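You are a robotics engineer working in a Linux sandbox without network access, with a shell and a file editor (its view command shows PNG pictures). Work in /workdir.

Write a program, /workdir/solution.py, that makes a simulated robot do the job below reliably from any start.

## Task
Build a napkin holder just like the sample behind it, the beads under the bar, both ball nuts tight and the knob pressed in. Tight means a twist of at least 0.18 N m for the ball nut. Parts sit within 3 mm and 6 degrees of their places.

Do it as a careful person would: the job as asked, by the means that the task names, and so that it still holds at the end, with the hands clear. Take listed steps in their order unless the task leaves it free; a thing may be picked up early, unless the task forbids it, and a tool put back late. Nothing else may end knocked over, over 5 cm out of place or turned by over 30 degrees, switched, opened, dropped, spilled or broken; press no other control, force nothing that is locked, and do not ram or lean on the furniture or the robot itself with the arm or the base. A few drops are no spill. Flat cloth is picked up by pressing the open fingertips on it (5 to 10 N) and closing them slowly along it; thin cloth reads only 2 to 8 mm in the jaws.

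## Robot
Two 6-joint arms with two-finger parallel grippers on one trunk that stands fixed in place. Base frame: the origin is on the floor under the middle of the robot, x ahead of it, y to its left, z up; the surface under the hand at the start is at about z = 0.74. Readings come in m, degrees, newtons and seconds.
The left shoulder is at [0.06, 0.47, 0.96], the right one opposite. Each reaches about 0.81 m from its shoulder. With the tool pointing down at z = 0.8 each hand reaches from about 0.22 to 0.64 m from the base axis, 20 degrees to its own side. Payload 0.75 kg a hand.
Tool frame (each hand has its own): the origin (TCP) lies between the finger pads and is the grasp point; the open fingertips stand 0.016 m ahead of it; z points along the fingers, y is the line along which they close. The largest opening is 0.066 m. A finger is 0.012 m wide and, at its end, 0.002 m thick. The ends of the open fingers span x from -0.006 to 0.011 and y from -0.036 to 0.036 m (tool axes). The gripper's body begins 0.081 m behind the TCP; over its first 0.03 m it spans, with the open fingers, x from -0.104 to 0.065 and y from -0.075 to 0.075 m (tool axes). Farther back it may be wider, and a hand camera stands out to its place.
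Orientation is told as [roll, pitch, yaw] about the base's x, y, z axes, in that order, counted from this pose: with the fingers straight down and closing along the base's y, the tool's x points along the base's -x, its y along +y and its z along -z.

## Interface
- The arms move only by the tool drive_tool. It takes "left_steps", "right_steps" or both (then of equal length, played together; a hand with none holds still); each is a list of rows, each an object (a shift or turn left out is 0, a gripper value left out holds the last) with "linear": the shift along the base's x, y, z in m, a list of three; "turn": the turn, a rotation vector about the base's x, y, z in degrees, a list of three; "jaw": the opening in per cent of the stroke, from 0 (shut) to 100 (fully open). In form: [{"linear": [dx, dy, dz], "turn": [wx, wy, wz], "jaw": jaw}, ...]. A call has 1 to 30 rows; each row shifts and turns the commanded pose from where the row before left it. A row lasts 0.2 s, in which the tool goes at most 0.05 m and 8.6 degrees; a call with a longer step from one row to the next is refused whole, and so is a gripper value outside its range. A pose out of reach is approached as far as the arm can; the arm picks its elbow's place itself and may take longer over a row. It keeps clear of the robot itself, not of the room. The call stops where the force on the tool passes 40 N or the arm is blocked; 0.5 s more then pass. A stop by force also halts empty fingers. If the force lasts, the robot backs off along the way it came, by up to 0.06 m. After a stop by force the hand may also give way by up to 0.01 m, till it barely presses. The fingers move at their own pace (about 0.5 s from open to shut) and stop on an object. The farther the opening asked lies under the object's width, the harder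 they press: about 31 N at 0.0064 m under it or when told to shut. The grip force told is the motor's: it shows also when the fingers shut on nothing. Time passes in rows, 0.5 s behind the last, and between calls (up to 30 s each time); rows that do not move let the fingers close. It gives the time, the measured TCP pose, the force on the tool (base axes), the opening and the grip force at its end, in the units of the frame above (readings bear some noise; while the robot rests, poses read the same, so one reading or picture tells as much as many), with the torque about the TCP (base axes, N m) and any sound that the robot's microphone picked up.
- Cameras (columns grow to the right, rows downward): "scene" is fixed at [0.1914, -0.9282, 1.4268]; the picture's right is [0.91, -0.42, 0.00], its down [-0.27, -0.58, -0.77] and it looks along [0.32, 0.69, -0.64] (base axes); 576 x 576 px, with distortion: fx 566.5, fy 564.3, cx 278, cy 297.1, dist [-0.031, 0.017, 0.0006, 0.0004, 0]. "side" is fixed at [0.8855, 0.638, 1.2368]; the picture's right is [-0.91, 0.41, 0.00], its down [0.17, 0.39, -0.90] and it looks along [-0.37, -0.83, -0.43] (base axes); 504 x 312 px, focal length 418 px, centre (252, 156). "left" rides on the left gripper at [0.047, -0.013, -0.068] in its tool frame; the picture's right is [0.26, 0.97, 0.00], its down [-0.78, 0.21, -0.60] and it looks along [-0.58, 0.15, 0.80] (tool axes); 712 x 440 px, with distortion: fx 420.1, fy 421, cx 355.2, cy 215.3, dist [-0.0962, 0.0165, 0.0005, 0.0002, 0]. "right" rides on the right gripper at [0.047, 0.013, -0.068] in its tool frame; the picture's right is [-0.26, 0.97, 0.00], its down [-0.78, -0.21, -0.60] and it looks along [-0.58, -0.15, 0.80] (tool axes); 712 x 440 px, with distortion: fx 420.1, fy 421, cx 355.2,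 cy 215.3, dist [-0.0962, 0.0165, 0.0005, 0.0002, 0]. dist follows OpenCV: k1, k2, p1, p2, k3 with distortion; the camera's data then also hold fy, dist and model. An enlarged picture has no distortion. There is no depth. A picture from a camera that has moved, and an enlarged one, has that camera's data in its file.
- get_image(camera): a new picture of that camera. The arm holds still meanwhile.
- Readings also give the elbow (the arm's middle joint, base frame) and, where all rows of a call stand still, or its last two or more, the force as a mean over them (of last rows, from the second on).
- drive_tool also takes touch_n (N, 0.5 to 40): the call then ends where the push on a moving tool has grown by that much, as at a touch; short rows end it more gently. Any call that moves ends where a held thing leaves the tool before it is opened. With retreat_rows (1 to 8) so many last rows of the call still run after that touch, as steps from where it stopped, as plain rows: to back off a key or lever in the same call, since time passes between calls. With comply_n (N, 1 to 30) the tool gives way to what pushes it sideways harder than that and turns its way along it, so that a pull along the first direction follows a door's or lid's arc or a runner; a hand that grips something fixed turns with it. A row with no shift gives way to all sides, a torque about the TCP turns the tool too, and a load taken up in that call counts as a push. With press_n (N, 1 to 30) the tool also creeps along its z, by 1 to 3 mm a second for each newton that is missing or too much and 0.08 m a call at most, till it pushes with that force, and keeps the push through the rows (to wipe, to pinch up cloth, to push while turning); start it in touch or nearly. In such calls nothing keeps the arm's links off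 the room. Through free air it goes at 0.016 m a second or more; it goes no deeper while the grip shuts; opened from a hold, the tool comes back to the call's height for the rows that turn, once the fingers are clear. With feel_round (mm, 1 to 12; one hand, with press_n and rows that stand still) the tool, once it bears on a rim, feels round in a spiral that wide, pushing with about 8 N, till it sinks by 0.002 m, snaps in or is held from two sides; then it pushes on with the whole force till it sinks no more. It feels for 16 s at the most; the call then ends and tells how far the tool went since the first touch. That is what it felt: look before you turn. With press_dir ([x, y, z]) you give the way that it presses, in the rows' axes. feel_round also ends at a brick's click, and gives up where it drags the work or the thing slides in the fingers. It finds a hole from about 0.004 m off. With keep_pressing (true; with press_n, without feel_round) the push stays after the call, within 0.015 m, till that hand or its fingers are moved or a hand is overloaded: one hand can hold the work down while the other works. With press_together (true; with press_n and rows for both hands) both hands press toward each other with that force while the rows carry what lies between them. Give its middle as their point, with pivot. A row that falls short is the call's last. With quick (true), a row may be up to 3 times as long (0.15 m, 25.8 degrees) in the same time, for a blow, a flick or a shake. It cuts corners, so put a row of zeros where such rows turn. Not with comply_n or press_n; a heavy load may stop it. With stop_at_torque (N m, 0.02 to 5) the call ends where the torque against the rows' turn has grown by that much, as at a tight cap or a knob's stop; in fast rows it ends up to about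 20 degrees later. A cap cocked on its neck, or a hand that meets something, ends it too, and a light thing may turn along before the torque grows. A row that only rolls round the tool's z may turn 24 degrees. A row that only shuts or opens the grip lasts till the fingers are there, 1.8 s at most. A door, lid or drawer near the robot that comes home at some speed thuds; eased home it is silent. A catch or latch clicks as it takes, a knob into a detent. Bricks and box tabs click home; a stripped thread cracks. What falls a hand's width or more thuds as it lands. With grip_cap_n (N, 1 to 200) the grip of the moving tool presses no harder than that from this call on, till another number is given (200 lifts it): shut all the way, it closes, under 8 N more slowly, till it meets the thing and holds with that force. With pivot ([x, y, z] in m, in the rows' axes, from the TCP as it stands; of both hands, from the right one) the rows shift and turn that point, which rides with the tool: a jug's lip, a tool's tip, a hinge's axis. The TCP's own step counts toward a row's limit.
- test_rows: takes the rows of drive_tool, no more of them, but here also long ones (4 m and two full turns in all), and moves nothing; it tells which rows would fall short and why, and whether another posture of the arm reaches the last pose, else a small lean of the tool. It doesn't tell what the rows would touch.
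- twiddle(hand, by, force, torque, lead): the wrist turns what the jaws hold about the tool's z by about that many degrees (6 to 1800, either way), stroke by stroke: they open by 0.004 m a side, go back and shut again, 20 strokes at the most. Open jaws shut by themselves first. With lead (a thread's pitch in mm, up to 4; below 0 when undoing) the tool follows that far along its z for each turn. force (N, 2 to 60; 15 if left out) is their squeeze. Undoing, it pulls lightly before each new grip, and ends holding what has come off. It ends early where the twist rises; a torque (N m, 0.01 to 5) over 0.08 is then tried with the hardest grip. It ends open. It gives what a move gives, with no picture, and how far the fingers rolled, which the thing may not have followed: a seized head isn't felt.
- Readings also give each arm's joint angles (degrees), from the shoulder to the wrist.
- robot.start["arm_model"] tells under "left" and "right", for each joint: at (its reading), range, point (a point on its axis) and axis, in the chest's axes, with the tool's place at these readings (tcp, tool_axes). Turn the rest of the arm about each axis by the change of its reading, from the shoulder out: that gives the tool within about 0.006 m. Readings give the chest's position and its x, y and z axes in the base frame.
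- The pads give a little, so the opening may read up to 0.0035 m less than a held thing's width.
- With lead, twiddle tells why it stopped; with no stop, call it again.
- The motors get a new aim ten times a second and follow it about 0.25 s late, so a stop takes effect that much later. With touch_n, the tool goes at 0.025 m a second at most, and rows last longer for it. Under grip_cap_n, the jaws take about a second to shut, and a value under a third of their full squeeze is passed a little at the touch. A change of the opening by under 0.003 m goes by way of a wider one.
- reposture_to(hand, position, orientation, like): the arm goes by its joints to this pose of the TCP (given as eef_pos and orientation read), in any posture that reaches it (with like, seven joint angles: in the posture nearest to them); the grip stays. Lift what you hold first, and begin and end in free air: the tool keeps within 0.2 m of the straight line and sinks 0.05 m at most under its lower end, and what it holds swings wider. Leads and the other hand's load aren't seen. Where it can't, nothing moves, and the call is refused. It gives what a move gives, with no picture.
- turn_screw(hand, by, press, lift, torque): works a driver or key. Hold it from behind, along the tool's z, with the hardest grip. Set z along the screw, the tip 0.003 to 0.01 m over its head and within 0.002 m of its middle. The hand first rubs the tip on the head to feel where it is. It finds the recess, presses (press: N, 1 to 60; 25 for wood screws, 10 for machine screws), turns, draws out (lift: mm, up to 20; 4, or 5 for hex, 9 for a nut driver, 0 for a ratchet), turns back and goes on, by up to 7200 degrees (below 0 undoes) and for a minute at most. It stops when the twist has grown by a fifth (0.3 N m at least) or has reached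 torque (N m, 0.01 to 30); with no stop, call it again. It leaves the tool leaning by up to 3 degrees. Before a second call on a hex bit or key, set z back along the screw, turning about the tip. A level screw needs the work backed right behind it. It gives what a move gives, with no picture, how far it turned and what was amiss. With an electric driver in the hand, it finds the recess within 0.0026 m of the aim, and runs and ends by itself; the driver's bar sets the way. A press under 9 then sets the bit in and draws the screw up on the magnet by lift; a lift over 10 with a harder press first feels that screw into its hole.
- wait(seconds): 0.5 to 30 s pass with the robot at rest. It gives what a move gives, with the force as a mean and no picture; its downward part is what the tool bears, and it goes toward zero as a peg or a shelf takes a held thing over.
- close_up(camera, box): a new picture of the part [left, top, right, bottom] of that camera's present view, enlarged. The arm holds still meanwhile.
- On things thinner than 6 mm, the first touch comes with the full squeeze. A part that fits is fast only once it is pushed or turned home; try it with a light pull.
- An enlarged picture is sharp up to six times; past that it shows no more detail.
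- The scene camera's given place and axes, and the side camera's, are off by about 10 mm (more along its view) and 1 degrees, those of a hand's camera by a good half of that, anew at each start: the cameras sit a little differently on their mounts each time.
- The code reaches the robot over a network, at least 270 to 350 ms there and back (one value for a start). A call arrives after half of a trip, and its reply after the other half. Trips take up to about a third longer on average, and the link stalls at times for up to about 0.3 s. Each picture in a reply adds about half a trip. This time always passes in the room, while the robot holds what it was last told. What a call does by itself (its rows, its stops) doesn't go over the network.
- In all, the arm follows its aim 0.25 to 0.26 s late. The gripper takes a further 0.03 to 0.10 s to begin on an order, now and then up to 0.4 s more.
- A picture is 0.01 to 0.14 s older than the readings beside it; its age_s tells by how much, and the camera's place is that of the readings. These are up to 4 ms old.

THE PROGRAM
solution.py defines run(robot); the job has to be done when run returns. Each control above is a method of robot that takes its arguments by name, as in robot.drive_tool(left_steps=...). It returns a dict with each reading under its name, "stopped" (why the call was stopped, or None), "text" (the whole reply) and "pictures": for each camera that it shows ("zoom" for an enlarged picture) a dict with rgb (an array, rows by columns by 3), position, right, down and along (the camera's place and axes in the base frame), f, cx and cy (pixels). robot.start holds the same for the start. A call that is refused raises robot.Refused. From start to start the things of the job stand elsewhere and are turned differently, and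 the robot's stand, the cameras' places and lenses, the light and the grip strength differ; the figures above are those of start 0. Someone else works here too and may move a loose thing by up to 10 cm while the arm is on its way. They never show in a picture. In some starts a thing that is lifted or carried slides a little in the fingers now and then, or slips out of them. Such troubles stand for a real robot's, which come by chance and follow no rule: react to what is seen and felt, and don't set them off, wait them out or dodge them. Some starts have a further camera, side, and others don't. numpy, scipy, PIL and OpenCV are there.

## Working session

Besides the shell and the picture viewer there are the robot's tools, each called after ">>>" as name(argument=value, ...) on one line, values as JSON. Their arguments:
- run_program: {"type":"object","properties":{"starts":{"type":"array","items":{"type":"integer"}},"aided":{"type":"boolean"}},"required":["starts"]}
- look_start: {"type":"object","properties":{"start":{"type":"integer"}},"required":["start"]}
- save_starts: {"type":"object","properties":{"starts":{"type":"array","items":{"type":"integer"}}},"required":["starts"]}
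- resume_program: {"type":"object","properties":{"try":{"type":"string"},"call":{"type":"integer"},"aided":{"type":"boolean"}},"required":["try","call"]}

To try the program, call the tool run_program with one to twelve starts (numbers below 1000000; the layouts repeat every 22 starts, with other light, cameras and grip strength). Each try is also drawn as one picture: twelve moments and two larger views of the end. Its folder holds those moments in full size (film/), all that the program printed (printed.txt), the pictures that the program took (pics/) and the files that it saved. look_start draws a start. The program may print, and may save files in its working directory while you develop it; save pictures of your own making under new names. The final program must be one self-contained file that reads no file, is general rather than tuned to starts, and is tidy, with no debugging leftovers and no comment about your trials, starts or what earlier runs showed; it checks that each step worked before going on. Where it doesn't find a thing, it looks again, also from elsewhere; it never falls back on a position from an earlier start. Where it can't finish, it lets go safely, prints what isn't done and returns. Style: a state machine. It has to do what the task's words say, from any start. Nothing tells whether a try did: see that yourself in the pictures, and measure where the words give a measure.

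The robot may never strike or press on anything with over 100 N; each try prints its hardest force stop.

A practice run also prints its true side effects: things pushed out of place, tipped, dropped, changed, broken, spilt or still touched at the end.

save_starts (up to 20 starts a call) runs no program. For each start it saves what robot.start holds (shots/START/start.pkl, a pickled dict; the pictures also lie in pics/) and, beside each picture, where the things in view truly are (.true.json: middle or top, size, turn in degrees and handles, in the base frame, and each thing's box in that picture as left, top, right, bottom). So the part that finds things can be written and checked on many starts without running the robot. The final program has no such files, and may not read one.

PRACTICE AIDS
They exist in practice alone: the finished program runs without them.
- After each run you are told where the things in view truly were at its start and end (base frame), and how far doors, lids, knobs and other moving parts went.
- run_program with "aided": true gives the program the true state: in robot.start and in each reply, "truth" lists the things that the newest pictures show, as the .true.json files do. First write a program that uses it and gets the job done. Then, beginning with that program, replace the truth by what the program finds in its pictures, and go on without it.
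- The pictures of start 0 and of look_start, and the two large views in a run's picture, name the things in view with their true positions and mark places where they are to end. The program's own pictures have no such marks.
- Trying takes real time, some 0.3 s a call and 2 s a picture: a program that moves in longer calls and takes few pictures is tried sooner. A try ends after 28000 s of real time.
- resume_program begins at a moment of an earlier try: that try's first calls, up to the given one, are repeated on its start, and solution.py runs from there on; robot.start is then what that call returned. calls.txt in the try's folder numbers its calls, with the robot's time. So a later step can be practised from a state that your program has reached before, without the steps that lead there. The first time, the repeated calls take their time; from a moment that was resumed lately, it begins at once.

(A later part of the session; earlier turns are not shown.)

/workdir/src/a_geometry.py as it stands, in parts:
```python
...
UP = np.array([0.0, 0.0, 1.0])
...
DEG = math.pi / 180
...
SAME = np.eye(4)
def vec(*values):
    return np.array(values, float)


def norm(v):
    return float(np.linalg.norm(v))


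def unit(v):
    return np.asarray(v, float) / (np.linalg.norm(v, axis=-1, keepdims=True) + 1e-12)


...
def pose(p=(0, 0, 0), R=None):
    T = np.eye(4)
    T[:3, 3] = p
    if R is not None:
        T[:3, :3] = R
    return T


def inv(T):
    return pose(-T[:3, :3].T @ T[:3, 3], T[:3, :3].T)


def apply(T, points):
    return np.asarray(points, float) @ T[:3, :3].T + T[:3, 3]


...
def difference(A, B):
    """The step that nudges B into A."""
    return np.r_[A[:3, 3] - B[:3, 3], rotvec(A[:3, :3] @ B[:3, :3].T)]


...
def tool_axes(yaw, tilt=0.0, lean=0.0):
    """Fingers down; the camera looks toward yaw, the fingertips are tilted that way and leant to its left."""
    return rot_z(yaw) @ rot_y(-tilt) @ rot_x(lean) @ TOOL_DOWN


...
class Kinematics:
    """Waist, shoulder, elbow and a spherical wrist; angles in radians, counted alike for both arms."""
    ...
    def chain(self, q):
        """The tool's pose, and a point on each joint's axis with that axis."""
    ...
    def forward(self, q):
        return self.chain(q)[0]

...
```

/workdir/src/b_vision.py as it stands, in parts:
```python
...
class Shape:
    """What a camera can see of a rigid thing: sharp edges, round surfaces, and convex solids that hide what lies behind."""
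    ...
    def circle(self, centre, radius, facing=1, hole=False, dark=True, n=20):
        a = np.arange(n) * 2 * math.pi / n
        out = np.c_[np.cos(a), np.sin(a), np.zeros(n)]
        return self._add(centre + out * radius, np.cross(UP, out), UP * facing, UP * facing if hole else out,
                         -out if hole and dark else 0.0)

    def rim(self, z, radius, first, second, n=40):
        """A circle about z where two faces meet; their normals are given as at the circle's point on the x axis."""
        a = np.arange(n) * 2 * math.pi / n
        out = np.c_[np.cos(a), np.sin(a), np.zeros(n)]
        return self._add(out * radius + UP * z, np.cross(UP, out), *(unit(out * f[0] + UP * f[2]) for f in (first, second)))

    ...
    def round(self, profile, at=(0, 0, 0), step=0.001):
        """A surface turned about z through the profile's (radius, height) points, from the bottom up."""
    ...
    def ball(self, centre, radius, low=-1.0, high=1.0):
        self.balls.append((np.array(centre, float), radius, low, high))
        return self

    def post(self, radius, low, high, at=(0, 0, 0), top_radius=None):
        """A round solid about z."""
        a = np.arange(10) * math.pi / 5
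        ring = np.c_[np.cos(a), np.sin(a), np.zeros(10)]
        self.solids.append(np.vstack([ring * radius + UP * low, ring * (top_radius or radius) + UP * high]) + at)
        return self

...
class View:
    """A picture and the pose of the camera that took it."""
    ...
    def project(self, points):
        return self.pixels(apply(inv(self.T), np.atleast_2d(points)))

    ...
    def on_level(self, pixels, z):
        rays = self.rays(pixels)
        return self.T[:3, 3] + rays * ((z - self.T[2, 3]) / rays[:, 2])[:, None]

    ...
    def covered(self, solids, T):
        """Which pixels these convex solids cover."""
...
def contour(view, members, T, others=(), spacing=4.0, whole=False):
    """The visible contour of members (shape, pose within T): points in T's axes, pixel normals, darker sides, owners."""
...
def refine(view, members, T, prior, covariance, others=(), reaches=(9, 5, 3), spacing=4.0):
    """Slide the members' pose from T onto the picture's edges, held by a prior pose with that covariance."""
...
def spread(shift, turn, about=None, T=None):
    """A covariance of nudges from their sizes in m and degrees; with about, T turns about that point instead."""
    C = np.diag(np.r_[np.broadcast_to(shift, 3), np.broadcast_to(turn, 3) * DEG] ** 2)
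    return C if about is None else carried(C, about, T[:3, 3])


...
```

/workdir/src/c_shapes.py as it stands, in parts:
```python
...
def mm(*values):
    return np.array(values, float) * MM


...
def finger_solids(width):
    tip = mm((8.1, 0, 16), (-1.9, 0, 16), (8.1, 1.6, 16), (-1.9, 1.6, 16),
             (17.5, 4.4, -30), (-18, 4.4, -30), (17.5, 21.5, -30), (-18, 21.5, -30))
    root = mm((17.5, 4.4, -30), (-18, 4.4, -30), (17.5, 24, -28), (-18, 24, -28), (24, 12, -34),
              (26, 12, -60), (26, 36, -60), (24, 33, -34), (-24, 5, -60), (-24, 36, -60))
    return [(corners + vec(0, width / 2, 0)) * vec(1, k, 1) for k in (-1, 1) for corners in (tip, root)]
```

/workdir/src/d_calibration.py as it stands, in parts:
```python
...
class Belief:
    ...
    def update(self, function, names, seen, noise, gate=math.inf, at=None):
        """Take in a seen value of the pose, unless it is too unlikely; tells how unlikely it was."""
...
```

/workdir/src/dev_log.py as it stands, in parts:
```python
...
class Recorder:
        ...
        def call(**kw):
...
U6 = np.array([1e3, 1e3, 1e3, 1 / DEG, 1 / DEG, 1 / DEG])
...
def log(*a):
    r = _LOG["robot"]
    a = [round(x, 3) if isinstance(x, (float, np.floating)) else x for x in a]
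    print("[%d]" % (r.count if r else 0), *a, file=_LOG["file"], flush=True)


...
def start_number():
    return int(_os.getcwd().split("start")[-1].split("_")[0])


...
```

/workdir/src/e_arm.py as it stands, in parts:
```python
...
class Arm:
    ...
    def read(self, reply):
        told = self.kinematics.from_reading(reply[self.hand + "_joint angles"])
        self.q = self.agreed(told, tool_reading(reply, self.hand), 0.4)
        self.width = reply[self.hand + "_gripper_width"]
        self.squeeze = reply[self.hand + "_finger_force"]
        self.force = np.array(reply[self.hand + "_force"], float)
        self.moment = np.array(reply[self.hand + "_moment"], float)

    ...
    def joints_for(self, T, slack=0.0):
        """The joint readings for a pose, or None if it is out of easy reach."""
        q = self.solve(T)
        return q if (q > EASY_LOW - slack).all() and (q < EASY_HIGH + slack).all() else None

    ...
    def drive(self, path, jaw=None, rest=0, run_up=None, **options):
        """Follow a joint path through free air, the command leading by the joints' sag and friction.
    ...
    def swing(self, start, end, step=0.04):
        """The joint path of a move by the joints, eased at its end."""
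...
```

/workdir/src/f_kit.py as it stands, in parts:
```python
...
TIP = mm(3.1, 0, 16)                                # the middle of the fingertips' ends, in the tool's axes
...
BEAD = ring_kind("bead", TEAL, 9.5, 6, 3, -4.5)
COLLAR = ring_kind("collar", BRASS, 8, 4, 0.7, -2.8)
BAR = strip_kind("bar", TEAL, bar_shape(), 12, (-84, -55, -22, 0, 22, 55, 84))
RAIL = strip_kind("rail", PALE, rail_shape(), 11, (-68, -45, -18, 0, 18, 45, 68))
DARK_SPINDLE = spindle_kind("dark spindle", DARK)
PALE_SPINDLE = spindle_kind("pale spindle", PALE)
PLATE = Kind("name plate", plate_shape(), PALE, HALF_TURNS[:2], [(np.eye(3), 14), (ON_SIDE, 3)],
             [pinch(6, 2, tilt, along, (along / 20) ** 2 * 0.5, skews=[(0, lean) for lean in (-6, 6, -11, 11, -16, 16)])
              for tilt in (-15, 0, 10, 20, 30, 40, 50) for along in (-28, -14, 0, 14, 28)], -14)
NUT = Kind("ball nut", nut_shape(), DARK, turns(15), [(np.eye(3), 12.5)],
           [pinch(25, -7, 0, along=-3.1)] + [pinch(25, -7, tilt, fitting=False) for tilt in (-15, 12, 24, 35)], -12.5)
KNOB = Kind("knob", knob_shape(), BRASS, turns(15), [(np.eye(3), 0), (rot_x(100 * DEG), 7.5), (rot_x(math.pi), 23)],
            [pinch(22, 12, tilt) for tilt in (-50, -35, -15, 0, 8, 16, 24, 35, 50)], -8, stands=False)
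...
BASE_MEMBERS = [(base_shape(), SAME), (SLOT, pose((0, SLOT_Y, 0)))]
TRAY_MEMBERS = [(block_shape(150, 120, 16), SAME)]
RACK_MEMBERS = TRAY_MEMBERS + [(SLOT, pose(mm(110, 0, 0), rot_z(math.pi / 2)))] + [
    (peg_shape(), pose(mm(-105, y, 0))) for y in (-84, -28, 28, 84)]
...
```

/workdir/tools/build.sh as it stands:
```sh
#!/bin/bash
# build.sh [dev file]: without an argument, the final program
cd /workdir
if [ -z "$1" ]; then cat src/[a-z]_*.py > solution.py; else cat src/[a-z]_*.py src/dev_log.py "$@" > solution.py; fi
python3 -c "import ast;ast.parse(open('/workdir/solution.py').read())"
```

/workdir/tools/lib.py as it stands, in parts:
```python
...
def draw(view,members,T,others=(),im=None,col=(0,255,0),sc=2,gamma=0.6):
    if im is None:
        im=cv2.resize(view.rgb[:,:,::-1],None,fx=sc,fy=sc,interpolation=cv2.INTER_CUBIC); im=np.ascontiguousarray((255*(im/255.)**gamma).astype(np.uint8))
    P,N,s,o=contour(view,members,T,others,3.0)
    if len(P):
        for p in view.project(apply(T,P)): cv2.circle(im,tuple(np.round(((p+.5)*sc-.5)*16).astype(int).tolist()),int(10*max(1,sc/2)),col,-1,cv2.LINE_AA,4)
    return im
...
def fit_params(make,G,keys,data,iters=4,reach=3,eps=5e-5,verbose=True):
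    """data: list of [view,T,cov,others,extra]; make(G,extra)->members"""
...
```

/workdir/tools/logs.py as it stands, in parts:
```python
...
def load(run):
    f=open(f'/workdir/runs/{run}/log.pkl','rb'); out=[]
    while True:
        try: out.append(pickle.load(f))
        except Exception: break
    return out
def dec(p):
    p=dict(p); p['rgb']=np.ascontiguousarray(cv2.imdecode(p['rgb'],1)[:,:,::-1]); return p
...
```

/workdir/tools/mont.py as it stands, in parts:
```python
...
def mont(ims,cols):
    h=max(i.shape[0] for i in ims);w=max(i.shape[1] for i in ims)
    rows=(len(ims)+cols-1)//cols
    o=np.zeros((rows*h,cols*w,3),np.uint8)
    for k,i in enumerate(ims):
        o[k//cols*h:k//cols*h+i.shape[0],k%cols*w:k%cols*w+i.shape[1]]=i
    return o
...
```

```bash
cd /workdir/tools; cat t_o.py; cat logs.py | head -40; cat mont.py
```

```text
# t_o.py run call [call ...]: hand pictures at these calls with the believed things drawn in
from lib import *
run=sys.argv[1]; calls=list(map(int,sys.argv[2:])); L=load(run); n=0; ims=[]; cur=None
KIND={k.name:k for k in (BEAD,COLLAR,BAR,RAIL,DARK_SPINDLE,PALE_SPINDLE,PLATE,NUT,KNOB)}
MEM={'base':BASE_MEMBERS,'rack':RACK_MEMBERS,'tray':TRAY_MEMBERS}
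for name,kw,r in L:
    if name not in('note','refused','start'):
        n+=1; cur=None
        if n in calls and r.get('pictures'):
            v=View(dec(list(r['pictures'].values())[0])); cur=[v,np.ascontiguousarray((255*(v.rgb[:,:,::-1]/255.)**.65).astype(np.uint8))]; ims.append(cur[1]); cv2.putText(cur[1],str(n),(3,14),0,.5,(0,255,255),1)
    elif name=='note' and cur and not os.environ.get('RAW'):
        v,im=cur
        if kw=='view':
            v.T=r[1]
            for nm,T in r[4]:
                if nm in MEM: draw(v,MEM[nm],T,im=im,sc=1,col=(0,200,0))
        if kw=='part': draw(v,[(KIND[r[0]].shape,SAME)],r[1],im=im,sc=1,col=(0,0,255))
cv2.imwrite('/workdir/view/out.png',mont(ims,2))
import pickle,cv2,numpy as np
def load(run):
    f=open(f'/workdir/runs/{run}/log.pkl','rb'); out=[]
    while True:
        try: out.append(pickle.load(f))
        except Exception: break
    return out
def dec(p):
    p=dict(p); p['rgb']=np.ascontiguousarray(cv2.imdecode(p['rgb'],1)[:,:,::-1]); return p
def pics(run):
    last=None; out=[]
    for name,kw,r in load(run):
        if name in('note','refused'): continue
        if 'time' in r: last=r
        for c,p in r['pictures'].items():
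            out.append((kw.get('camera',c),dec(p),last))
    return out
import pickle,sys,numpy as np,cv2
def mont(ims,cols):
    h=max(i.shape[0] for i in ims);w=max(i.shape[1] for i in ims)
    rows=(len(ims)+cols-1)//cols
    o=np.zeros((rows*h,cols*w,3),np.uint8)
    for k,i in enumerate(ims):
        o[k//cols*h:k//cols*h+i.shape[0],k%cols*w:k%cols*w+i.shape[1]]=i
    return o
if __name__=='__main__':
    for g in range(4):
        ims=[]
        for s in range(g*6,g*6+6):
            p=pickle.load(open(f'shots/{s}/start.pkl','rb'))
            im=p['pictures']['scene']['rgb'][:,:,::-1].copy()
            cv2.putText(im,str(s)+(' side' if 'side' in p['pictures'] else ''),(5,25),0,0.8,(0,255,255),2)
            ims.append(im)
        cv2.imwrite(f'view/scene{g}.png',mont(ims,3))
```

```bash
cd /workdir/tools; cat > t_z.py <<'EOF'
# t_z.py run half_px scale cols call...: crops about the noted part, raw beside overlay
from lib import *
run=sys.argv[1]; half=int(sys.argv[2]); sc=int(sys.argv[3]); cols=int(sys.argv[4]); calls=list(map(int,sys.argv[5:])); L=load(run); n=0; ims=[]; cur=None; items=[]
KIND={k.name:k for k in (BEAD,COLLAR,BAR,RAIL,DARK_SPINDLE,PALE_SPINDLE,PLATE,NUT,KNOB)}
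MEM={'base':BASE_MEMBERS,'rack':RACK_MEMBERS,'tray':TRAY_MEMBERS}
for name,kw,r in L:
    if name not in('note','refused','start'):
        n+=1; cur=None
        if n in calls and r.get('pictures'): cur=dict(v=View(dec(list(r['pictures'].values())[0])),n=n,fix=[],part=None); items.append(cur)
    elif name=='note' and cur:
        if kw=='view': cur['v'].T=r[1]; cur['fix']=r[4]; cur['tool']=r[2]
        if kw=='part': cur['part']=r
for c in items:
    v=c['v']; raw=draw(v,[(KIND['bead'].shape,SAME)],pose((0,0,9)),sc=sc); im=raw.copy()
    for nm,T in c['fix']:
        if nm in MEM: draw(v,MEM[nm],T,im=im,sc=sc,col=(0,200,0))
    p=apply(c['tool'],TIP)
    if c['part']: draw(v,[(KIND[c['part'][0]].shape,SAME)],c['part'][1],im=im,sc=sc,col=(0,0,255)); p=c['part'][1][:3,3]
    u=np.clip(v.project(p)[0],half,(v.width-half,v.height-half)).astype(int)*sc; h=half*sc
    for i in (raw,im)[:1+(not os.environ.get('RAW'))]:
        ims.append(i[u[1]-h:u[1]+h,u[0]-h:u[0]+h].copy()); cv2.putText(ims[-1],str(c['n']),(3,14),0,.5,(0,255,255),1)
cv2.imwrite('/workdir/view/out.png',mont(ims,cols))
EOF
python3 t_z.py 015_start21 80 3 2 59 153
```

```text
(no output)
```

View /workdir/view/out.png

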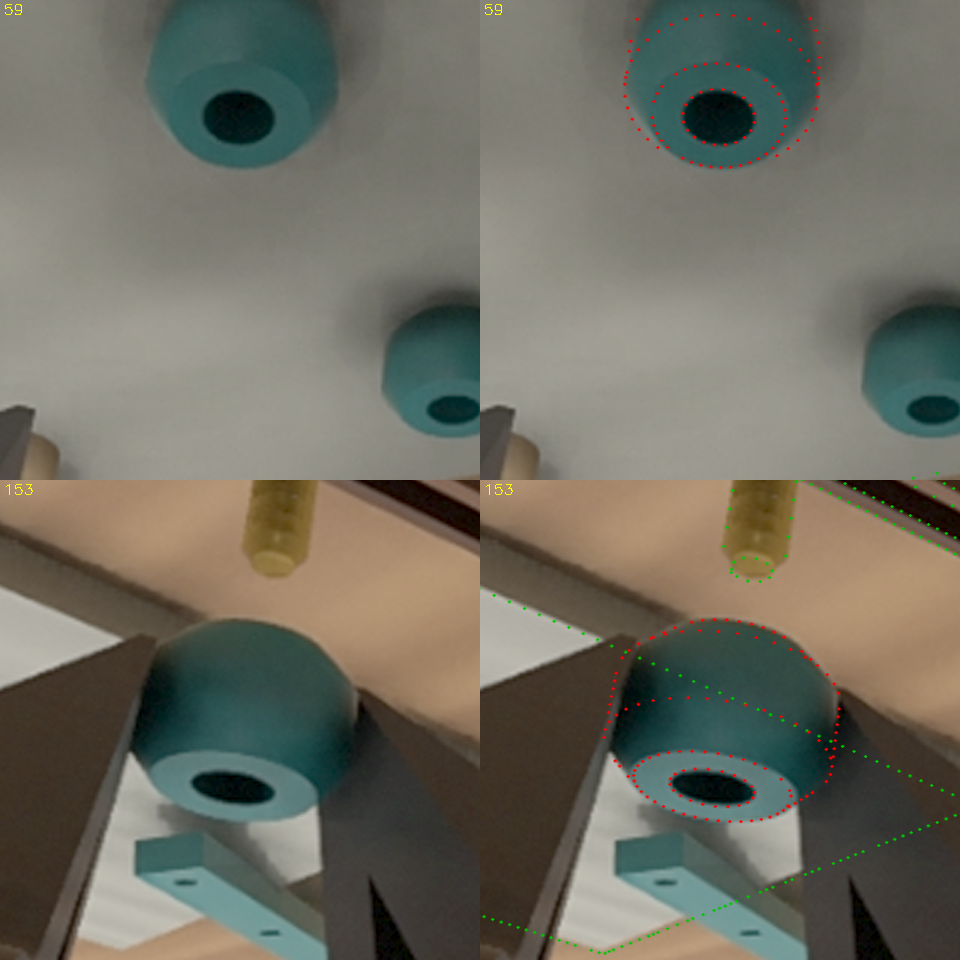

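```bash
cd /workdir/tools; python3 - <<'EOF'
import json,glob
seen={}
for f in glob.glob('/workdir/shots/*/pics/*scene.true.json')[:30]:
    j=json.load(open(f))
    for t in (j if isinstance(j,list) else j.get('things',[])):
        seen.setdefault(t.get('name'),t)
for k,v in seen.items(): print(v)
EOF
cat > t_bead.py <<'EOF'
from lib import *
data=[]
for run in ('015_start21','015_start18'):
    n=0; cur=None; k=0
    for name,kw,r in load(run):
        if name not in('note','refused','start'):
            n+=1; cur=View(dec(list(r['pictures'].values())[0])) if r.get('pictures') else None
        elif name=='note' and cur:
            if kw=='view':
                cur.T=inv(r[2])@r[1]; cur.blind=cv2.dilate(cur.covered(finger_solids(r[3]),SAME).astype(np.uint8),np.ones((7,7),np.uint8))>0; cur.T=r[1]
            if kw=='part' and r[0]=='bead' and len(contour(cur,[(BEAD.shape,SAME)],r[1])[0])>50:
                data.append([cur,r[1],spread(0.002,4),(),None]); print(run,n,end='; ')
def make(G,ex):
    prof=[(G['face'],-.006),(G['r1'],-G['z1']),(G['r2'],-G['z2']),(0.0095,0)]; prof+= [(r,-z) for r,z in prof[-2::-1]]
    s=Shape().round(prof,step=0.0007)
    for k in(-1,1):
        s.circle(mm(0,0,6*k),G['hole'],k,hole=True); s.rim(0.006*k,G['face'],UP*k,vec(1,0,.7*k)); s.post(G['face']-.0003,.006*k,0,top_radius=.0093)
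    return [(s,SAME)]
G=fit_params(make,dict(face=.0067,r1=.0082,z1=.004,r2=.0091,z2=.002,hole=.0035),['face','r1','r2','hole'],data,6)
ims=[]
for v,T,*_ in data[::max(1,len(data)//5)][:6]:
    im=draw(v,make(G,None),T,sc=3,col=(0,0,255)); u=np.clip(v.project(T[:3,3])[0],55,(v.width-55,v.height-55)).astype(int)*3; ims.append(im[u[1]-165:u[1]+165,u[0]-165:u[0]+165])
cv2.imwrite('/workdir/view/out.png',mont(ims,3))
EOF
python3 t_bead.py
```

```text
{'name': 'holder base', 'centre': [0.495, -0.128, 0.796], 'size': [0.196, 0.156, 0.111], 'yaw': 0.0, 'tilt': 0, 'foot_top_z': [0.74, 0.851], 'box': [229, 248, 353, 362]}
{'name': 'teal bead', 'centre': [0.425, 0.211, 0.762], 'size': [0.019, 0.018, 0.012], 'yaw': 100.0, 'tilt': 0, 'foot_top_z': [0.756, 0.768], 'box': [428, 400, 439, 411]}
{'name': 'teal weight bar', 'centre': [0.584, -0.45, 0.762], 'size': [0.188, 0.024, 0.012], 'yaw': -98.0, 'tilt': 0, 'foot_top_z': [0.756, 0.768], 'box': [136, 182, 187, 256]}
{'name': 'name plate', 'centre': [0.625, 0.106, 0.774], 'size': [0.07, 0.006, 0.028], 'yaw': -91.0, 'tilt': 0, 'foot_top_z': [0.76, 0.788], 'box': [306, 412, 333, 445]}
{'name': 'dark spindle', 'centre': [0.557, 0.192, 0.786], 'size': [0.013, 0.013, 0.081], 'yaw': -91.0, 'tilt': 0, 'foot_top_z': [0.745, 0.826], 'box': [372, 432, 384, 446]}
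{'name': 'pale spindle', 'centre': [0.555, 0.136, 0.786], 'size': [0.013, 0.013, 0.081], 'yaw': -91.0, 'tilt': 0, 'foot_top_z': [0.745, 0.826], 'box': [353, 409, 363, 423]}
{'name': 'top rail', 'centre': [0.431, -0.357, 0.762], 'size': [0.15, 0.022, 0.012], 'yaw': 82.0, 'tilt': 0, 'foot_top_z': [0.756, 0.768], 'box': [222, 179, 267, 238]}
{'name': 'brass collar', 'centre': [0.552, -0.016, 0.748], 'size': [0.016, 0.015, 0.008], 'yaw': -180.0, 'tilt': 90, 'foot_top_z': [0.738, 0.758], 'box': [301, 357, 309, 364]}
015_start21 36; 015_start21 59; 015_start21 69; 015_start21 74; 015_start21 84; 015_start21 138; 015_start21 143; 015_start21 153; 015_start21 208; 015_start21 213; 015_start21 220; 015_start18 33; 015_start18 52; 015_start18 59; 015_start18 64; 015_start18 73; 015_start18 129; 015_start18 132; 015_start18 140; sup 0.941 face=6.94 r1=8.48 r2=9.10 hole=3.41
sup 0.952 face=7.14 r1=8.71 r2=9.25 hole=3.47
```

View /workdir/view/out.png

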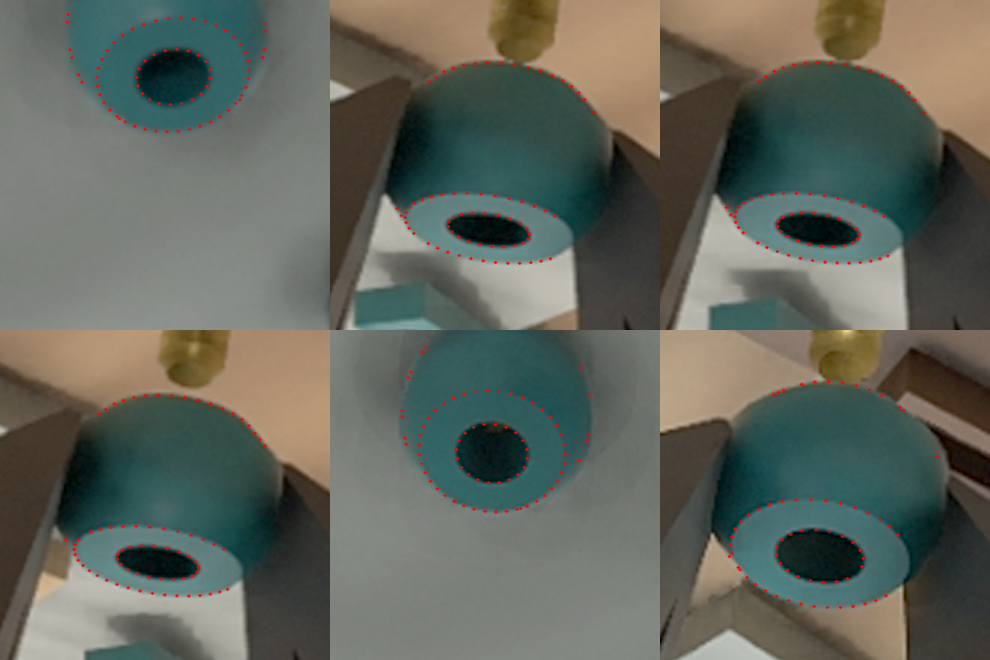

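```bash
cd /workdir/tools; python3 - <<'EOF'
s=open('t_bead.py').read()
a=s.index('def make'); b=s.index('ims=[]')
s=s[:a]+'''def make(G,ex):
    s=Shape().ball(mm(0,0,0),0.0095,-G['h'],G['h'])
    for k in(-1,1):
        s.circle(vec(0,0,G['h']*k),G['hole'],k,hole=True); s.rim(G['h']*k,G['face'],UP*k,vec(1,0,.8*k)); s.post(G['face']-.0002,G['h']*k,0,top_radius=.0093)
    return [(s,SAME)]
old=[d[1] for d in data]
G=fit_params(make,dict(face=.00737,hole=.0035,h=.006),['face','hole','h'],data,8)
for o,d in zip(old,data): print(difference(d[1],o)*U6)
'''+s[b:]
open('t_bead.py','w').write(s)
EOF
python3 t_bead.py
```

```text
015_start21 36; 015_start21 59; 015_start21 69; 015_start21 74; 015_start21 84; 015_start21 138; 015_start21 143; 015_start21 153; 015_start21 208; 015_start21 213; 015_start21 220; 015_start18 33; 015_start18 52; 015_start18 59; 015_start18 64; 015_start18 73; 015_start18 129; 015_start18 132; 015_start18 140; sup 0.945 face=7.24 hole=3.51 h=6.02
sup 0.946 face=7.24 hole=3.52 h=6.05
[ 1.37  2.31 -3.33 -4.32 -0.3  -0.34]
[ 1.2   1.95 -2.73 -3.12  2.51  0.46]
[ 2.01 -2.94 -1.81  1.46  1.52 -0.03]
[ 2.31 -3.24 -1.98  1.68  1.1  -0.  ]
[ 2.08 -2.91 -1.82  1.56  1.2   0.02]
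[ 2.17 -3.16 -1.86  1.41  1.06  0.06]
[ 2.19 -3.31 -2.01  1.37  0.92 -0.02]
[ 2.06 -3.27 -1.9   1.3   1.17 -0.03]
[ 2.02 -3.25 -1.91  1.44  1.4  -0.02]
[ 1.94 -3.32 -1.96  1.35  1.2   0.01]
[ 2.03 -3.44 -1.96  1.12  1.33  0.02]
[ 1.98  1.02 -3.06  0.37  2.57  2.39]
[ 1.53  2.22 -3.58 -0.87  1.72  1.66]
[ 1.09 -1.75 -1.84  3.5   1.32  0.12]
[ 0.95 -1.81 -2.06  3.52  2.09  0.14]
[ 0.97 -1.95 -2.19  2.93  2.31  0.19]
[ 0.95 -1.69 -1.88  3.61  1.64  0.01]
[ 0.81 -1.75 -1.96  3.55  1.96  0.04]
[ 0.03  0.02  0.42  2.03  0.94 -3.48]
```

```bash
cd /workdir/tools; cat > t_depth.py <<'EOF'
# t_depth.py runs...: for each noted part, how a fit with free depth differs along the ray
from lib import *
KIND={k.name:k for k in (BEAD,COLLAR,BAR,RAIL,DARK_SPINDLE,PALE_SPINDLE,PLATE,NUT,KNOB)}
def samples(runs,kinds=None):
  for run in runs:
    n=0; cur=None
    for name,kw,r in load(run):
        if name not in('note','refused','start'):
            n+=1; cur=list(r['pictures'].values())[0] if r.get('pictures') else None; note=None
        elif name=='note' and cur:
            if kw=='view': note=r
            if kw=='part' and note and (not kinds or r[0] in kinds):
                v=View(dec(cur)); v.T=inv(note[2])@note[1]; v.blind=cv2.dilate(v.covered(finger_solids(note[3]),SAME).astype(np.uint8),np.ones((7,7),np.uint8))>0; v.T=note[1]
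                if len(contour(v,[(KIND[r[0]].shape,SAME)],r[1])[0])>50: yield run,n,v,KIND[r[0]],r[1],note
if __name__=='__main__':
  for run,n,v,kind,T0,note in samples(sys.argv[1:]):
    T=T0; others=[(sh,Tf@M,-0.001) for nm,Tf in note[4] if nm=='base' for sh,M in BASE_MEMBERS]
    for _ in range(5): f=refine(v,[(kind.shape,SAME)],T,T,spread(0.002,2),others,(3,3),3.0); T=f.T
    ray=T0[:3,3]-v.T[:3,3]; d=(T-T0)[:3,3]@unit(ray)
    print(run,n,kind.name,'held' if norm((T0-note[2])[:3,3])<0.025 else 'free','sup %.2f/%d'%(f.support,f.count),'dist %.0f along %.1f = %.1f%%'%(norm(ray)*1e3,d*1e3,d/norm(ray)*100))
EOF
python3 t_depth.py 015_start28 015_start13 015_start18
```

```text
015_start28 36 collar free sup 0.93/109 dist 140 along 1.2 = 0.9%
015_start28 46 collar held sup 0.91/73 dist 97 along 0.8 = 0.8%
015_start28 64 ball nut free sup 1.00/64 dist 131 along -0.1 = -0.1%
015_start18 33 bead free sup 0.69/103 dist 135 along -3.7 = -2.7%
015_start18 52 bead free sup 0.65/110 dist 134 along -4.1 = -3.1%
015_start18 59 bead held sup 0.85/86 dist 103 along 0.2 = 0.2%
015_start18 64 bead held sup 0.85/84 dist 103 along 0.0 = 0.0%
015_start18 73 bead held sup 0.85/85 dist 102 along 0.2 = 0.2%
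015_start18 129 bead held sup 0.83/85 dist 103 along 0.2 = 0.1%
015_start18 132 bead held sup 0.84/83 dist 103 along -0.1 = -0.1%
015_start18 140 bead free sup 0.66/106 dist 143 along 2.0 = 1.4%
```

```bash
cd /workdir/tools; cat > t_bead.py <<'EOF'
from t_depth import *
data=[];old=[]
for run,n,v,kind,T,note in samples(['015_start21','015_start18'],['bead']):
    held=norm((T-note[2])[:3,3])<0.025
    if not held:
        if n==140: continue
        T=pose(v.on_level(v.project(T[:3,3]),0.762)[0])
    elif n>150 or n==132: continue
    old.append(T); data.append([v,T,spread(0.002,4) if held else spread((0.002,0.002,1e-5),0.01),(),None])
def make(G,ex):
    s=Shape().ball(mm(0,0,0),G['R'],-G['h'],G['h'])
    for k in(-1,1):
        s.circle(vec(0,0,G['h']*k),G['hole'],k,hole=True); s.rim(G['h']*k,G['face'],UP*k,vec(1,0,.8*k)); s.post(G['face']-.0002,G['h']*k,0,top_radius=.009)
    return [(s,SAME)]
G=fit_params(make,dict(face=.007,hole=.0035,h=.006,R=.0092),['face','hole','h','R'],data,10)
for o,d in zip(old,data): print(difference(d[1],o)*U6)
EOF
python3 t_bead.py
```

```text
sup 0.941 face=6.96 hole=3.41 h=5.93 R=9.21
sup 0.948 face=6.96 hole=3.40 h=5.89 R=9.20
[ 0.13 -0.12 -0.   -0.    0.    0.  ]
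[-0.13 -0.08 -0.   -0.    0.   -0.  ]
[ 0.39 -0.5  -0.25  1.28  1.32 -0.06]
[ 0.67 -0.8  -0.45  1.47  0.96 -0.04]
[ 0.43 -0.47 -0.26  1.39  1.02  0.  ]
[ 0.49 -0.61 -0.3   1.02  0.84  0.05]
[ 0.62 -0.82 -0.46  1.15  0.79 -0.03]
[ 0.03  0.15  0.   -0.    0.    0.  ]
[ 0.02  0.15  0.   -0.    0.    0.  ]
[-0.18  0.61  0.32  3.27  1.09  0.16]
[-0.2   0.45  0.22  3.33  1.76  0.17]
[-0.16  0.22  0.06  2.63  2.09  0.29]
[-0.18  0.65  0.36  3.38  1.4   0.01]
```

```bash
cd /workdir; grep -n "roll\|nut \|back\|shut\|\['" runs/015_start28/out.txt | cut -c1-330 | tail -32
```

```text
102:[88] roll [-0.61 -0.49  6.48] F [1.7 1.1 4.7] M [ 0. -3. 10.] w 23.3 q6 162 
104:[89] hold ball nut [(0.89, 44)] [ 0.14  0.18 -0.33  0.05 -0.12 -0.03]
105:[89] rolled seen [0.65 0.58 6.88] local [-0.11  0.41  7.73]
108:[92] hold ball nut [(0.94, 43)] [ 0.03  0.05 -0.02  0.02 -0.22 -0.01]
112:[95] hold ball nut [(0.96, 43)] [ 0.04  0.    0.02  0.04 -0.57  0.  ]
116:[98] hold ball nut [(0.98, 42)] [-0.04 -0.    0.09  0.02 -0.78  0.  ]
120:[101] hold ball nut [(0.95, 43)] [ 0.04 -0.02 -0.06  0.   -0.34  0.  ]
121:[101] back seen [1.83 1.91 7.58] local [-0.05  0.44  7.75]
123:[104] back [1.81 2.37 6.57] F [0.9 0.2 0.9] M [-2.  4. -5.] w 31.3 q6 -161 
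125:[105] nut 0.926 65 [3.33 0.74 6.12]
126:[107] shut [1.37 0.78 6.2 ] F [-1.5 -1.  -0.2] M [-3. -7. -6.] w 24.0 q6 -162 
127:[108] roll [1.87 1.44 5.03] F [-0.9 -0.8  0.1] M [ 8. -7.  6.] w 24.0 q6 161 
130:[111] back [-0.04  0.49  5.08] F [-1.6 -2.   0.5] M [ 6.  2. -2.] w 31.0 q6 -161 
132:[112] nut 0.934 59 [2.18 0.67 5.27]
133:[114] shut [-0.27 -0.84  4.88] F [-2.9 -2.7  1. ] M [-2.  7. -6.] w 23.8 q6 -161 
134:[115] roll [ 0.29 -1.57  4.08] F [-0.8 -2.6  0.1] M [1. 0. 7.] w 23.7 q6 162 
137:[117] back [-0.63 -0.9   3.92] F [-0.4 -1.1  1. ] M [-3.  6. -1.] w 30.6 q6 -161 
139:[118] nut 0.932 58 [1.25 0.33 4.39]
140:[120] shut [-0.21 -0.26  3.94] F [ 0.2 -1.2  0.3] M [-7. -5. -7.] w 23.5 q6 -162 
141:[121] roll [ 0.39 -1.28  3.75] F [-2.2 -3.1 -0.1] M [ 9. -4.  9.] w 23.5 q6 161 
144:[123] back [-1.   -1.84  3.23] F [-3.3 -3.   0.6] M [ 0.  4. -5.] w 31.0 q6 -161 
146:[124] nut 0.935 60 [ 1.35 -0.02  3.66]
147:[126] shut [-0.76 -0.86  3.49] F [-2.  -3.3  0.8] M [-2.  3. -4.] w 23.7 q6 -162 
148:[127] roll [ 0.66 -0.98  2.92] F [-0.9 -2.2  0.1] M [-2.  8.  7.] w 23.9 q6 161 
151:[130] back [-0.51  0.2   2.88] F [-0.1  1.1  0. ] M [-4.  4. -7.] w 31.6 q6 -161 
153:[131] nut 0.942 63 [1.83 0.36 3.  ]
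154:[133] shut [ 0.24 -0.67  2.29] F [ 0.2 -0.6  2.6] M [-2. 11.  1.] w 23.3 q6 -162 
155:[134] roll [ 0.75 -1.1   2.01] F [-1.6 -2.5 -0.4] M [  7. -11.  10.] w 23.3 q6 161 
158:[136] back [-0.72 -0.87  2.45] F [-2.2 -2.2  1.4] M [-6.  3.  1.] w 31.0 q6 -161 
160:[137] nut 0.906 63 [1.59 0.19 2.04]
161:[139] shut [ 1.14 -0.23  1.86] F [ 0.7 -0.5  3.8] M [-6.  6. -4.] w 23.6 q6 -162 
163:[140] roll [-2.21  3.46  0.98] F [0.5 0.3 0.7] M [  1.   4. -12.] w 23.9 q6 129 stopped in row 16 (right hand): the torque grew by the amount asked; the commanded pose is now the measured one
```

```bash
cd /workdir; grep -B7 "did not get down" runs/015_start18/out.txt runs/015_start13/out.txt | cut -c6-170 | head -40; python3 tools/t_calls.py 015_start18 32 40 x
```

```text
015_start18/out.txt-[31] STATE pick t=60 cpu=13
015_start18/out.txt-[31] go left [0.26 0.25 0.78] room 40 1 1
015_start18/out.txt-[33] look left
015_start18/out.txt-[33] refind bead 0.69 0.70/108 [-1.07  0.12  0.07 -0.73 -1.53 -0.12]
015_start18/out.txt-[33]   other 0.83 0.67 0.67/106 [-1.55 -0.05  0.63 -0.06 -0.2  -1.7 ]
015_start18/out.txt-[38] poise [ 0.3   1.14  0.75 -0.01  0.15  0.03]
015_start18/out.txt-[39] down [ 0.96  1.03 16.35 -0.   -0.01  0.17] [ 0.3 -0.7  2. ]
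015_start18/out.txt:[39] TROUBLE the fingers did not get down beside the bead

015_start18/out.txt-[140] MOVE bead left 2.8/4.7 True [0.26 0.25 0.76] [ 0.46 -0.09  0.76]
015_start18/out.txt-[140] STATE pick t=279 cpu=16
015_start18/out.txt-[140] go left [0.26 0.25 0.77] room 31 4 4
015_start18/out.txt-[143] look left
015_start18/out.txt-[143] refind bead 0.85 1.00/18 [-1.28  2.04  0.22  0.26 -0.33  0.02]
015_start18/out.txt-[148] poise [-0.17  0.9  -0.6   0.3   0.11  0.04]
015_start18/out.txt-[149] down [-0.08  1.18 20.19  0.39  0.15 -0.08] [-0.6  0.4  1.9]
015_start18/out.txt:[149] TROUBLE the fingers did not get down beside the bead
32 l 16 cmd [   7.3 -335.  -227.6] [ 17.7  -5.9 -83. ] got [   7.  -334.9 -226.6] q [ 64.    8.1 136.8 -45.2  37.  108.1] F [ 1.1 -0.9  1.9] w29.0 t75.7 
     ["left joints allow a turn about the tool's z of: [280.0, -60.0]"]
34 l 1 cmd [0. 0. 0.] [0 0 0] got [-1.1  0.2 -0.3] q [ 64.3   8.1 137.  -45.4  37.1 108.7] F [ 1.6 -0.9  2.2] w28.0 t78.3 
     ["left joints allow a turn about the tool's z of: [280.0, -60.0]"]
35 l 7 cmd [ -1.8   2.  -24.1] [-1.4 -1.   0.3] got [ -3.4  -1.  -22. ] q [ 65.1  11.8 139.  -53.9  32.4 119.1] F [ 0.3 -1.1  1.5] w28.0 t80.5 
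     ["left joints allow a turn about the tool's z of: [50.0, -50.0]"]
36 l 7 cmd [ 1.   0.3 -1.7] [0. 0. 0.] got [ 1.9  1.6 -2.4] q [ 64.6  12.3 139.1 -54.7  32.  119.6] F [ 0.6 -0.7  2.5] w28.0 t82.9 
     ["left joints allow a turn about the tool's z of: [40.0, -40.0]"]
37 l 7 cmd [-0.8 -1.5  0.8] [0. 0. 0.] got [-1.7 -0.8 -0.6] q [ 65.   12.4 139.1 -54.6  32.1 120. ] F [ 0.5 -1.1  1.4] w28.0 t85.2 
     ["left joints allow a turn about the tool's z of: [40.0, -40.0]"]
38 l 7 cmd [ 0.9 -0.7  1.4] [0. 0. 0.] got [1.2 0.6 2.2] q [ 64.7  12.  139.  -54.   32.3 119.1] F [ 0.  -1.4  1.9] w28.0 t87.5 
     ["left joints allow a turn about the tool's z of: [50.0, -40.0]"]
39 l 6 cmd [ -1.2  -0.7 -23.1] [0. 0. 0.] got [ 0.1 -0.2 -6.7] q [ 64.7  13.4 139.  -56.   31.5 121.5] F [ 0.3 -0.7  2. ] w28.0 t89.0 
     ["left hand out of reach, approached as far as the arm can: row 3 (row 3: the arm would meet the robot's body; short by 0.005 m and 0.0 degrees)", "left joints allow a turn about the tool's z of: [0.0, -30.0]"]
40 l 19 cmd [ -0.7 337.3 282.1] [-20.4   5.8  81.4] got [ -1.2 334.3 274.1] q [-23.5 -25.3 113.2  -4.8  91.4  64.2] F [ 0.6 -0.7 -2.8] w28.0 t93.7 
     ["left joints allow a turn about the tool's z of: [240.0, -110.0]"]
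```

```bash
cd /workdir; cat > exp/d3.py <<'EOF'
def dev_start(job):
    n = start_number(); arm = job.arms[n % 2]; side = math.copysign(1, arm.shoulder[1]); rng = np.random.default_rng(n)
    def test():
        for a in job.arms:
            s = math.copysign(1, a.shoulder[1])
            a.drive(a.swing(a.planned, a.joints_for(pose(a.shoulder + vec(0.2, s * 0.1, 0.09), tool_axes(s * 1.6)))))
        arm.drive(arm.swing(arm.planned, arm.joints_for(pose(vec(0.36, side * 0.25, 1.0), tool_axes(-side * 0.6)))))
        out = []
        while len(out) < 500:
            p = vec(rng.uniform(0.13, 0.42), side * rng.uniform(-0.2, 0.62), rng.choice([0.76, 0.78, 0.83, 0.88]))
            if norm((p - arm.shoulder)[:2]) > 0.42 and p[0] > 0.3: continue
            T = pose(p, tool_axes(rng.uniform(-3.14, 3.14), rng.uniform(-30, 50) * DEG))
            q = arm.joints_for(T, 4 * DEG)
            if q is None: continue
            path = [arm.kinematics.forward(arm.aim + (q - arm.aim) * s) for s in np.linspace(0, 1, 6)]
            rows = [{"linear": d[:3].tolist(), "turn": (d[3:] / DEG).tolist()} for d in (difference(b, a) for a, b in zip(path, path[1:]))]
            try: r = job.robot._robot.test_rows(**{arm.hand + "_steps": rows})
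            except job.robot.Refused as e: log(e); continue
            out.append((q, T, r["text"]))
        _pickle.dump((out, vars(arm.kinematics)), open("tests.pkl", "wb"))
    return test
EOF
tools/build.sh exp/d3.py
```

```text
(no output)
```

>>> run_program(starts=[18,21])

```text
start 18: the program ran to its end; ended at 208 s after 503 calls; force stops 0; side effects: none; picture: runs/017_start18/film.png
truly, at the start (base frame, m): holder base middle [0.38, -0.099, 0.796], turned 5.0 degrees; teal bead middle [0.265, 0.253, 0.762], turned -78.0 degrees; teal bead middle [0.283, 0.194, 0.762], turned -90.0 degrees; teal weight bar middle [0.653, -0.444, 0.757], turned -78.0 degrees; name plate middle [0.497, 0.165, 0.774], turned -90.0 degrees; dark spindle middle [0.428, 0.249, 0.786], turned -90.0 degrees; dark spindle middle [0.427, 0.081, 0.786], turned -90.0 degrees; dark spindle middle [0.358, 0.194, 0.786], turned -90.0 degrees; dark spindle middle [0.357, 0.138, 0.786], turned -90.0 degrees; pale spindle middle [0.428, 0.193, 0.786], turned -90.0 degrees; pale spindle middle [0.427, 0.137, 0.786], turned -90.0 degrees; pale spindle middle [0.358, 0.25, 0.786], turned -90.0 degrees; pale spindle middle [0.357, 0.082, 0.786], turned -90.0 degrees; top rail middle [0.541, -0.394, 0.762], turned 88.0 degrees; top rail middle [0.456, -0.428, 0.762], turned 63.0 degrees; brass collar middle [0.547, 0.258, 0.744], turned 145.0 degrees
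truly, at the end (base frame, m): holder base middle [0.38, -0.099, 0.796], turned 5.0 degrees; teal bead middle [0.265, 0.253, 0.762], turned -78.0 degrees; teal bead middle [0.283, 0.194, 0.762], turned -90.0 degrees; teal weight bar middle [0.653, -0.444, 0.757], turned -78.0 degrees; name plate middle [0.497, 0.165, 0.774], turned -90.0 degrees; dark spindle middle [0.428, 0.249, 0.786], turned -90.0 degrees; dark spindle middle [0.427, 0.081, 0.786], turned -90.0 degrees; dark spindle middle [0.358, 0.194, 0.786], turned -90.0 degrees; dark spindle middle [0.357, 0.138, 0.786], turned -90.0 degrees; pale spindle middle [0.428, 0.193, 0.786], turned -90.0 degrees; pale spindle middle [0.427, 0.137, 0.786], turned -90.0 degrees; pale spindle middle [0.358, 0.25, 0.786], turned -90.0 degrees; pale spindle middle [0.357, 0.082, 0.786], turned -90.0 degrees; top rail middle [0.541, -0.394, 0.762], turned 88.0 degrees; top rail middle [0.456, -0.428, 0.762], turned 63.0 degrees; brass collar middle [0.547, 0.258, 0.744], turned 145.0 degrees

start 21: the program ran to its end; ended at 178 s after 503 calls; force stops 0; side effects: none; picture: runs/017_start21/film.png
truly, at the start (base frame, m): holder base middle [0.429, -0.132, 0.796], turned 9.0 degrees; teal bead middle [0.307, 0.201, 0.762], turned -89.0 degrees; teal bead middle [0.309, 0.145, 0.762], turned -89.0 degrees; teal weight bar middle [0.555, -0.436, 0.76], turned 146.0 degrees; name plate middle [0.524, 0.122, 0.774], turned -89.0 degrees; dark spindle middle [0.452, 0.204, 0.786], turned -89.0 degrees; dark spindle middle [0.456, 0.036, 0.786], turned -89.0 degrees; dark spindle middle [0.383, 0.147, 0.786], turned -89.0 degrees; dark spindle middle [0.385, 0.091, 0.786], turned -89.0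 degrees; pale spindle middle [0.453, 0.148, 0.786], turned -89.0 degrees; pale spindle middle [0.455, 0.092, 0.786], turned -89.0 degrees; pale spindle middle [0.382, 0.203, 0.786], turned -89.0 degrees; pale spindle middle [0.386, 0.035, 0.786], turned -89.0 degrees; top rail middle [0.434, -0.43, 0.762], turned -87.0 degrees; top rail middle [0.393, -0.579, 0.758], turned 87.0 degrees; brass collar middle [0.294, -0.196, 0.744], turned 146.0 degrees
truly, at the end (base frame, m): holder base middle [0.429, -0.132, 0.796], turned 9.0 degrees; teal bead middle [0.307, 0.201, 0.762], turned -89.0 degrees; teal bead middle [0.309, 0.145, 0.762], turned -89.0 degrees; teal weight bar middle [0.555, -0.436, 0.76], turned 146.0 degrees; name plate middle [0.524, 0.122, 0.774], turned -89.0 degrees; dark spindle middle [0.452, 0.204, 0.786], turned -89.0 degrees; dark spindle middle [0.456, 0.036, 0.786], turned -89.0 degrees; dark spindle middle [0.383, 0.147, 0.786], turned -89.0 degrees; dark spindle middle [0.385, 0.091, 0.786], turned -89.0 degrees; pale spindle middle [0.453, 0.148, 0.786], turned -89.0 degrees; pale spindle middle [0.455, 0.092, 0.786], turned -89.0 degrees; pale spindle middle [0.382, 0.203, 0.786], turned -89.0 degrees; pale spindle middle [0.386, 0.035, 0.786], turned -89.0 degrees; top rail middle [0.434, -0.43, 0.762], turned -87.0 degrees; top rail middle [0.393, -0.579, 0.758], turned 87.0 degrees; brass collar middle [0.267, -0.086, 0.744], turned -16.0 degrees
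```

```bash
cd /workdir/tools; cat > t_self.py <<'EOF'
from lib import *
import re,collections
rows=[]
for run,side in (('017_start18',1),('017_start21',-1)):
    out,kin=pickle.load(open(f'../runs/{run}/tests.pkl','rb')); K=Kinematics.__new__(Kinematics); vars(K).update(kin)
    for q,T,text in out:
        why=re.findall(r'row (\d)[: ]+([^;)]*)',text); rows.append((side,K,q,T,text,why))
print(collections.Counter(re.sub(r'[\d.]+','#',r[4])[:230] for r in rows).most_common(8))
EOF
python3 t_self.py
```

```text
[('every row is in reach', 707), ("left hand would fall short: row # (row #: the arm would meet the robot's body; short by # m and # degrees; no clear posture reaches the last pose from here)", 82), ("right hand would fall short: row # (row #: the arm would meet the robot's body; short by # m and # degrees; no clear posture reaches the last pose from here)", 81), ("left hand would fall short: row #, # (row #: the arm would meet the robot's body; short by # m and # degrees; no clear posture reaches the last pose from here)", 34), ("right hand would fall short: row #, # (row #: the arm would meet the robot's body; short by # m and # degrees; no clear posture reaches the last pose from here)", 25), ("right hand would fall short: row # (row #: the arm would meet the robot's body; short by # m and # degrees; no clear posture reaches the last pose from here; it does with the tool turned by [-#, #, #] degrees about the base axes)", 13), ("right hand would fall short: row # (row #: the arm would meet the robot's body; short by # m and # degrees; no clear posture reaches the last pose from here; it does with the tool turned by [-#, #, -#] degrees about the base axes)", 13), ("left hand would fall short: row # (row #: the arm would meet the robot's body; short by # m and #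 degrees; no clear posture reaches the last pose from here; it does with the tool turned by [-#, #, -#] degrees about the base axes)", 12)]
```

```bash
cd /workdir/tools; cat >> t_self.py <<'EOF'
import matplotlib; matplotlib.use('Agg'); import matplotlib.pyplot as plt
D=[]
for side,K,q,T,text,why in rows:
    bad='fall short' in text and '5' in text.split('(')[0]
    if 'fall short' in text and not bad: continue
    Tt,pts,ax=K.chain(q); m=vec(1,side,1)
    cam=apply(Tt,mm(60,0,-85)); back=apply(Tt,mm(-95,0,-100))
    D.append(np.r_[bad,q/DEG,pts[3]*m,Tt[:3,3]*m,cam*m,back*m,norm(pts[3]-K.shoulder),side])
D=np.array(D); b=D[:,0]>0; np.save('/workdir/exp/self.npy',D)
fig,a=plt.subplots(2,3,figsize=(13,8))
for ax,(i,j,t) in zip(a.ravel(),((7,8,'wrist xy'),(10,11,'tcp xy'),(3,5,'elbow,q5'),(19,9,'span,wrist z'),(3,2,'elbow, shoulder'),(13,14,'cam xy'))):
    ax.scatter(D[~b,i],D[~b,j],s=5,c='g'); ax.scatter(D[b,i],D[b,j],s=5,c='r'); ax.set_title(t); ax.grid()
plt.tight_layout(); plt.savefig('/workdir/view/out.png',dpi=75)
EOF
python3 t_self.py >/dev/null
```

```text
Traceback (most recent call last):
  File "/workdir/tools/t_self.py", line 9, in <module>
    import matplotlib; matplotlib.use('Agg'); import matplotlib.pyplot as plt
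    ^^^^^^^^^^^^^^^^^
ModuleNotFoundError: No module named 'matplotlib'
```

View /workdir/view/out.png

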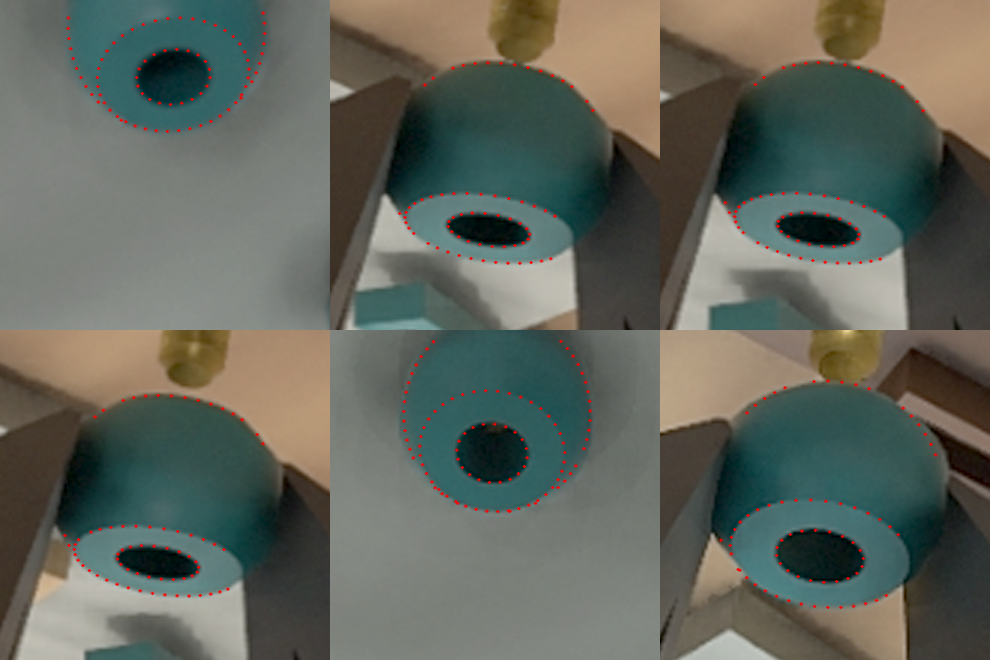

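```bash
cd /workdir/tools; python3 - <<'EOF'
s=open('t_self.py').read()
s=s.replace("import matplotlib; matplotlib.use('Agg'); import matplotlib.pyplot as plt\n","")
s=s[:s.index('fig,a=')]+'''def scat(i,j,t):
    im=np.full((300,340,3),255,np.uint8); x,y=D[:,i],D[:,j]
    for xx,yy,bb in zip(x,y,b): cv2.circle(im,(int(10+320*(xx-x.min())/np.ptp(x)),int(290-260*(yy-y.min())/np.ptp(y))),2,(0,0,255) if bb else (0,160,0),-1)
    cv2.putText(im,"%s x %.2f..%.2f y %.2f..%.2f"%(t,x.min(),x.max(),y.min(),y.max()),(2,14),0,.38,(0,0,0),1); return im
cv2.imwrite('/workdir/view/out.png',mont([scat(*a) for a in ((7,8,'wrist'),(10,11,'tcp'),(3,5,'q3,q5'),(19,9,'span,wz'),(3,2,'q3,q2'),(13,14,'cam'))],3))
'''
open('t_self.py','w').write(s)
EOF
python3 t_self.py >/dev/null
```

```text
(no output)
```

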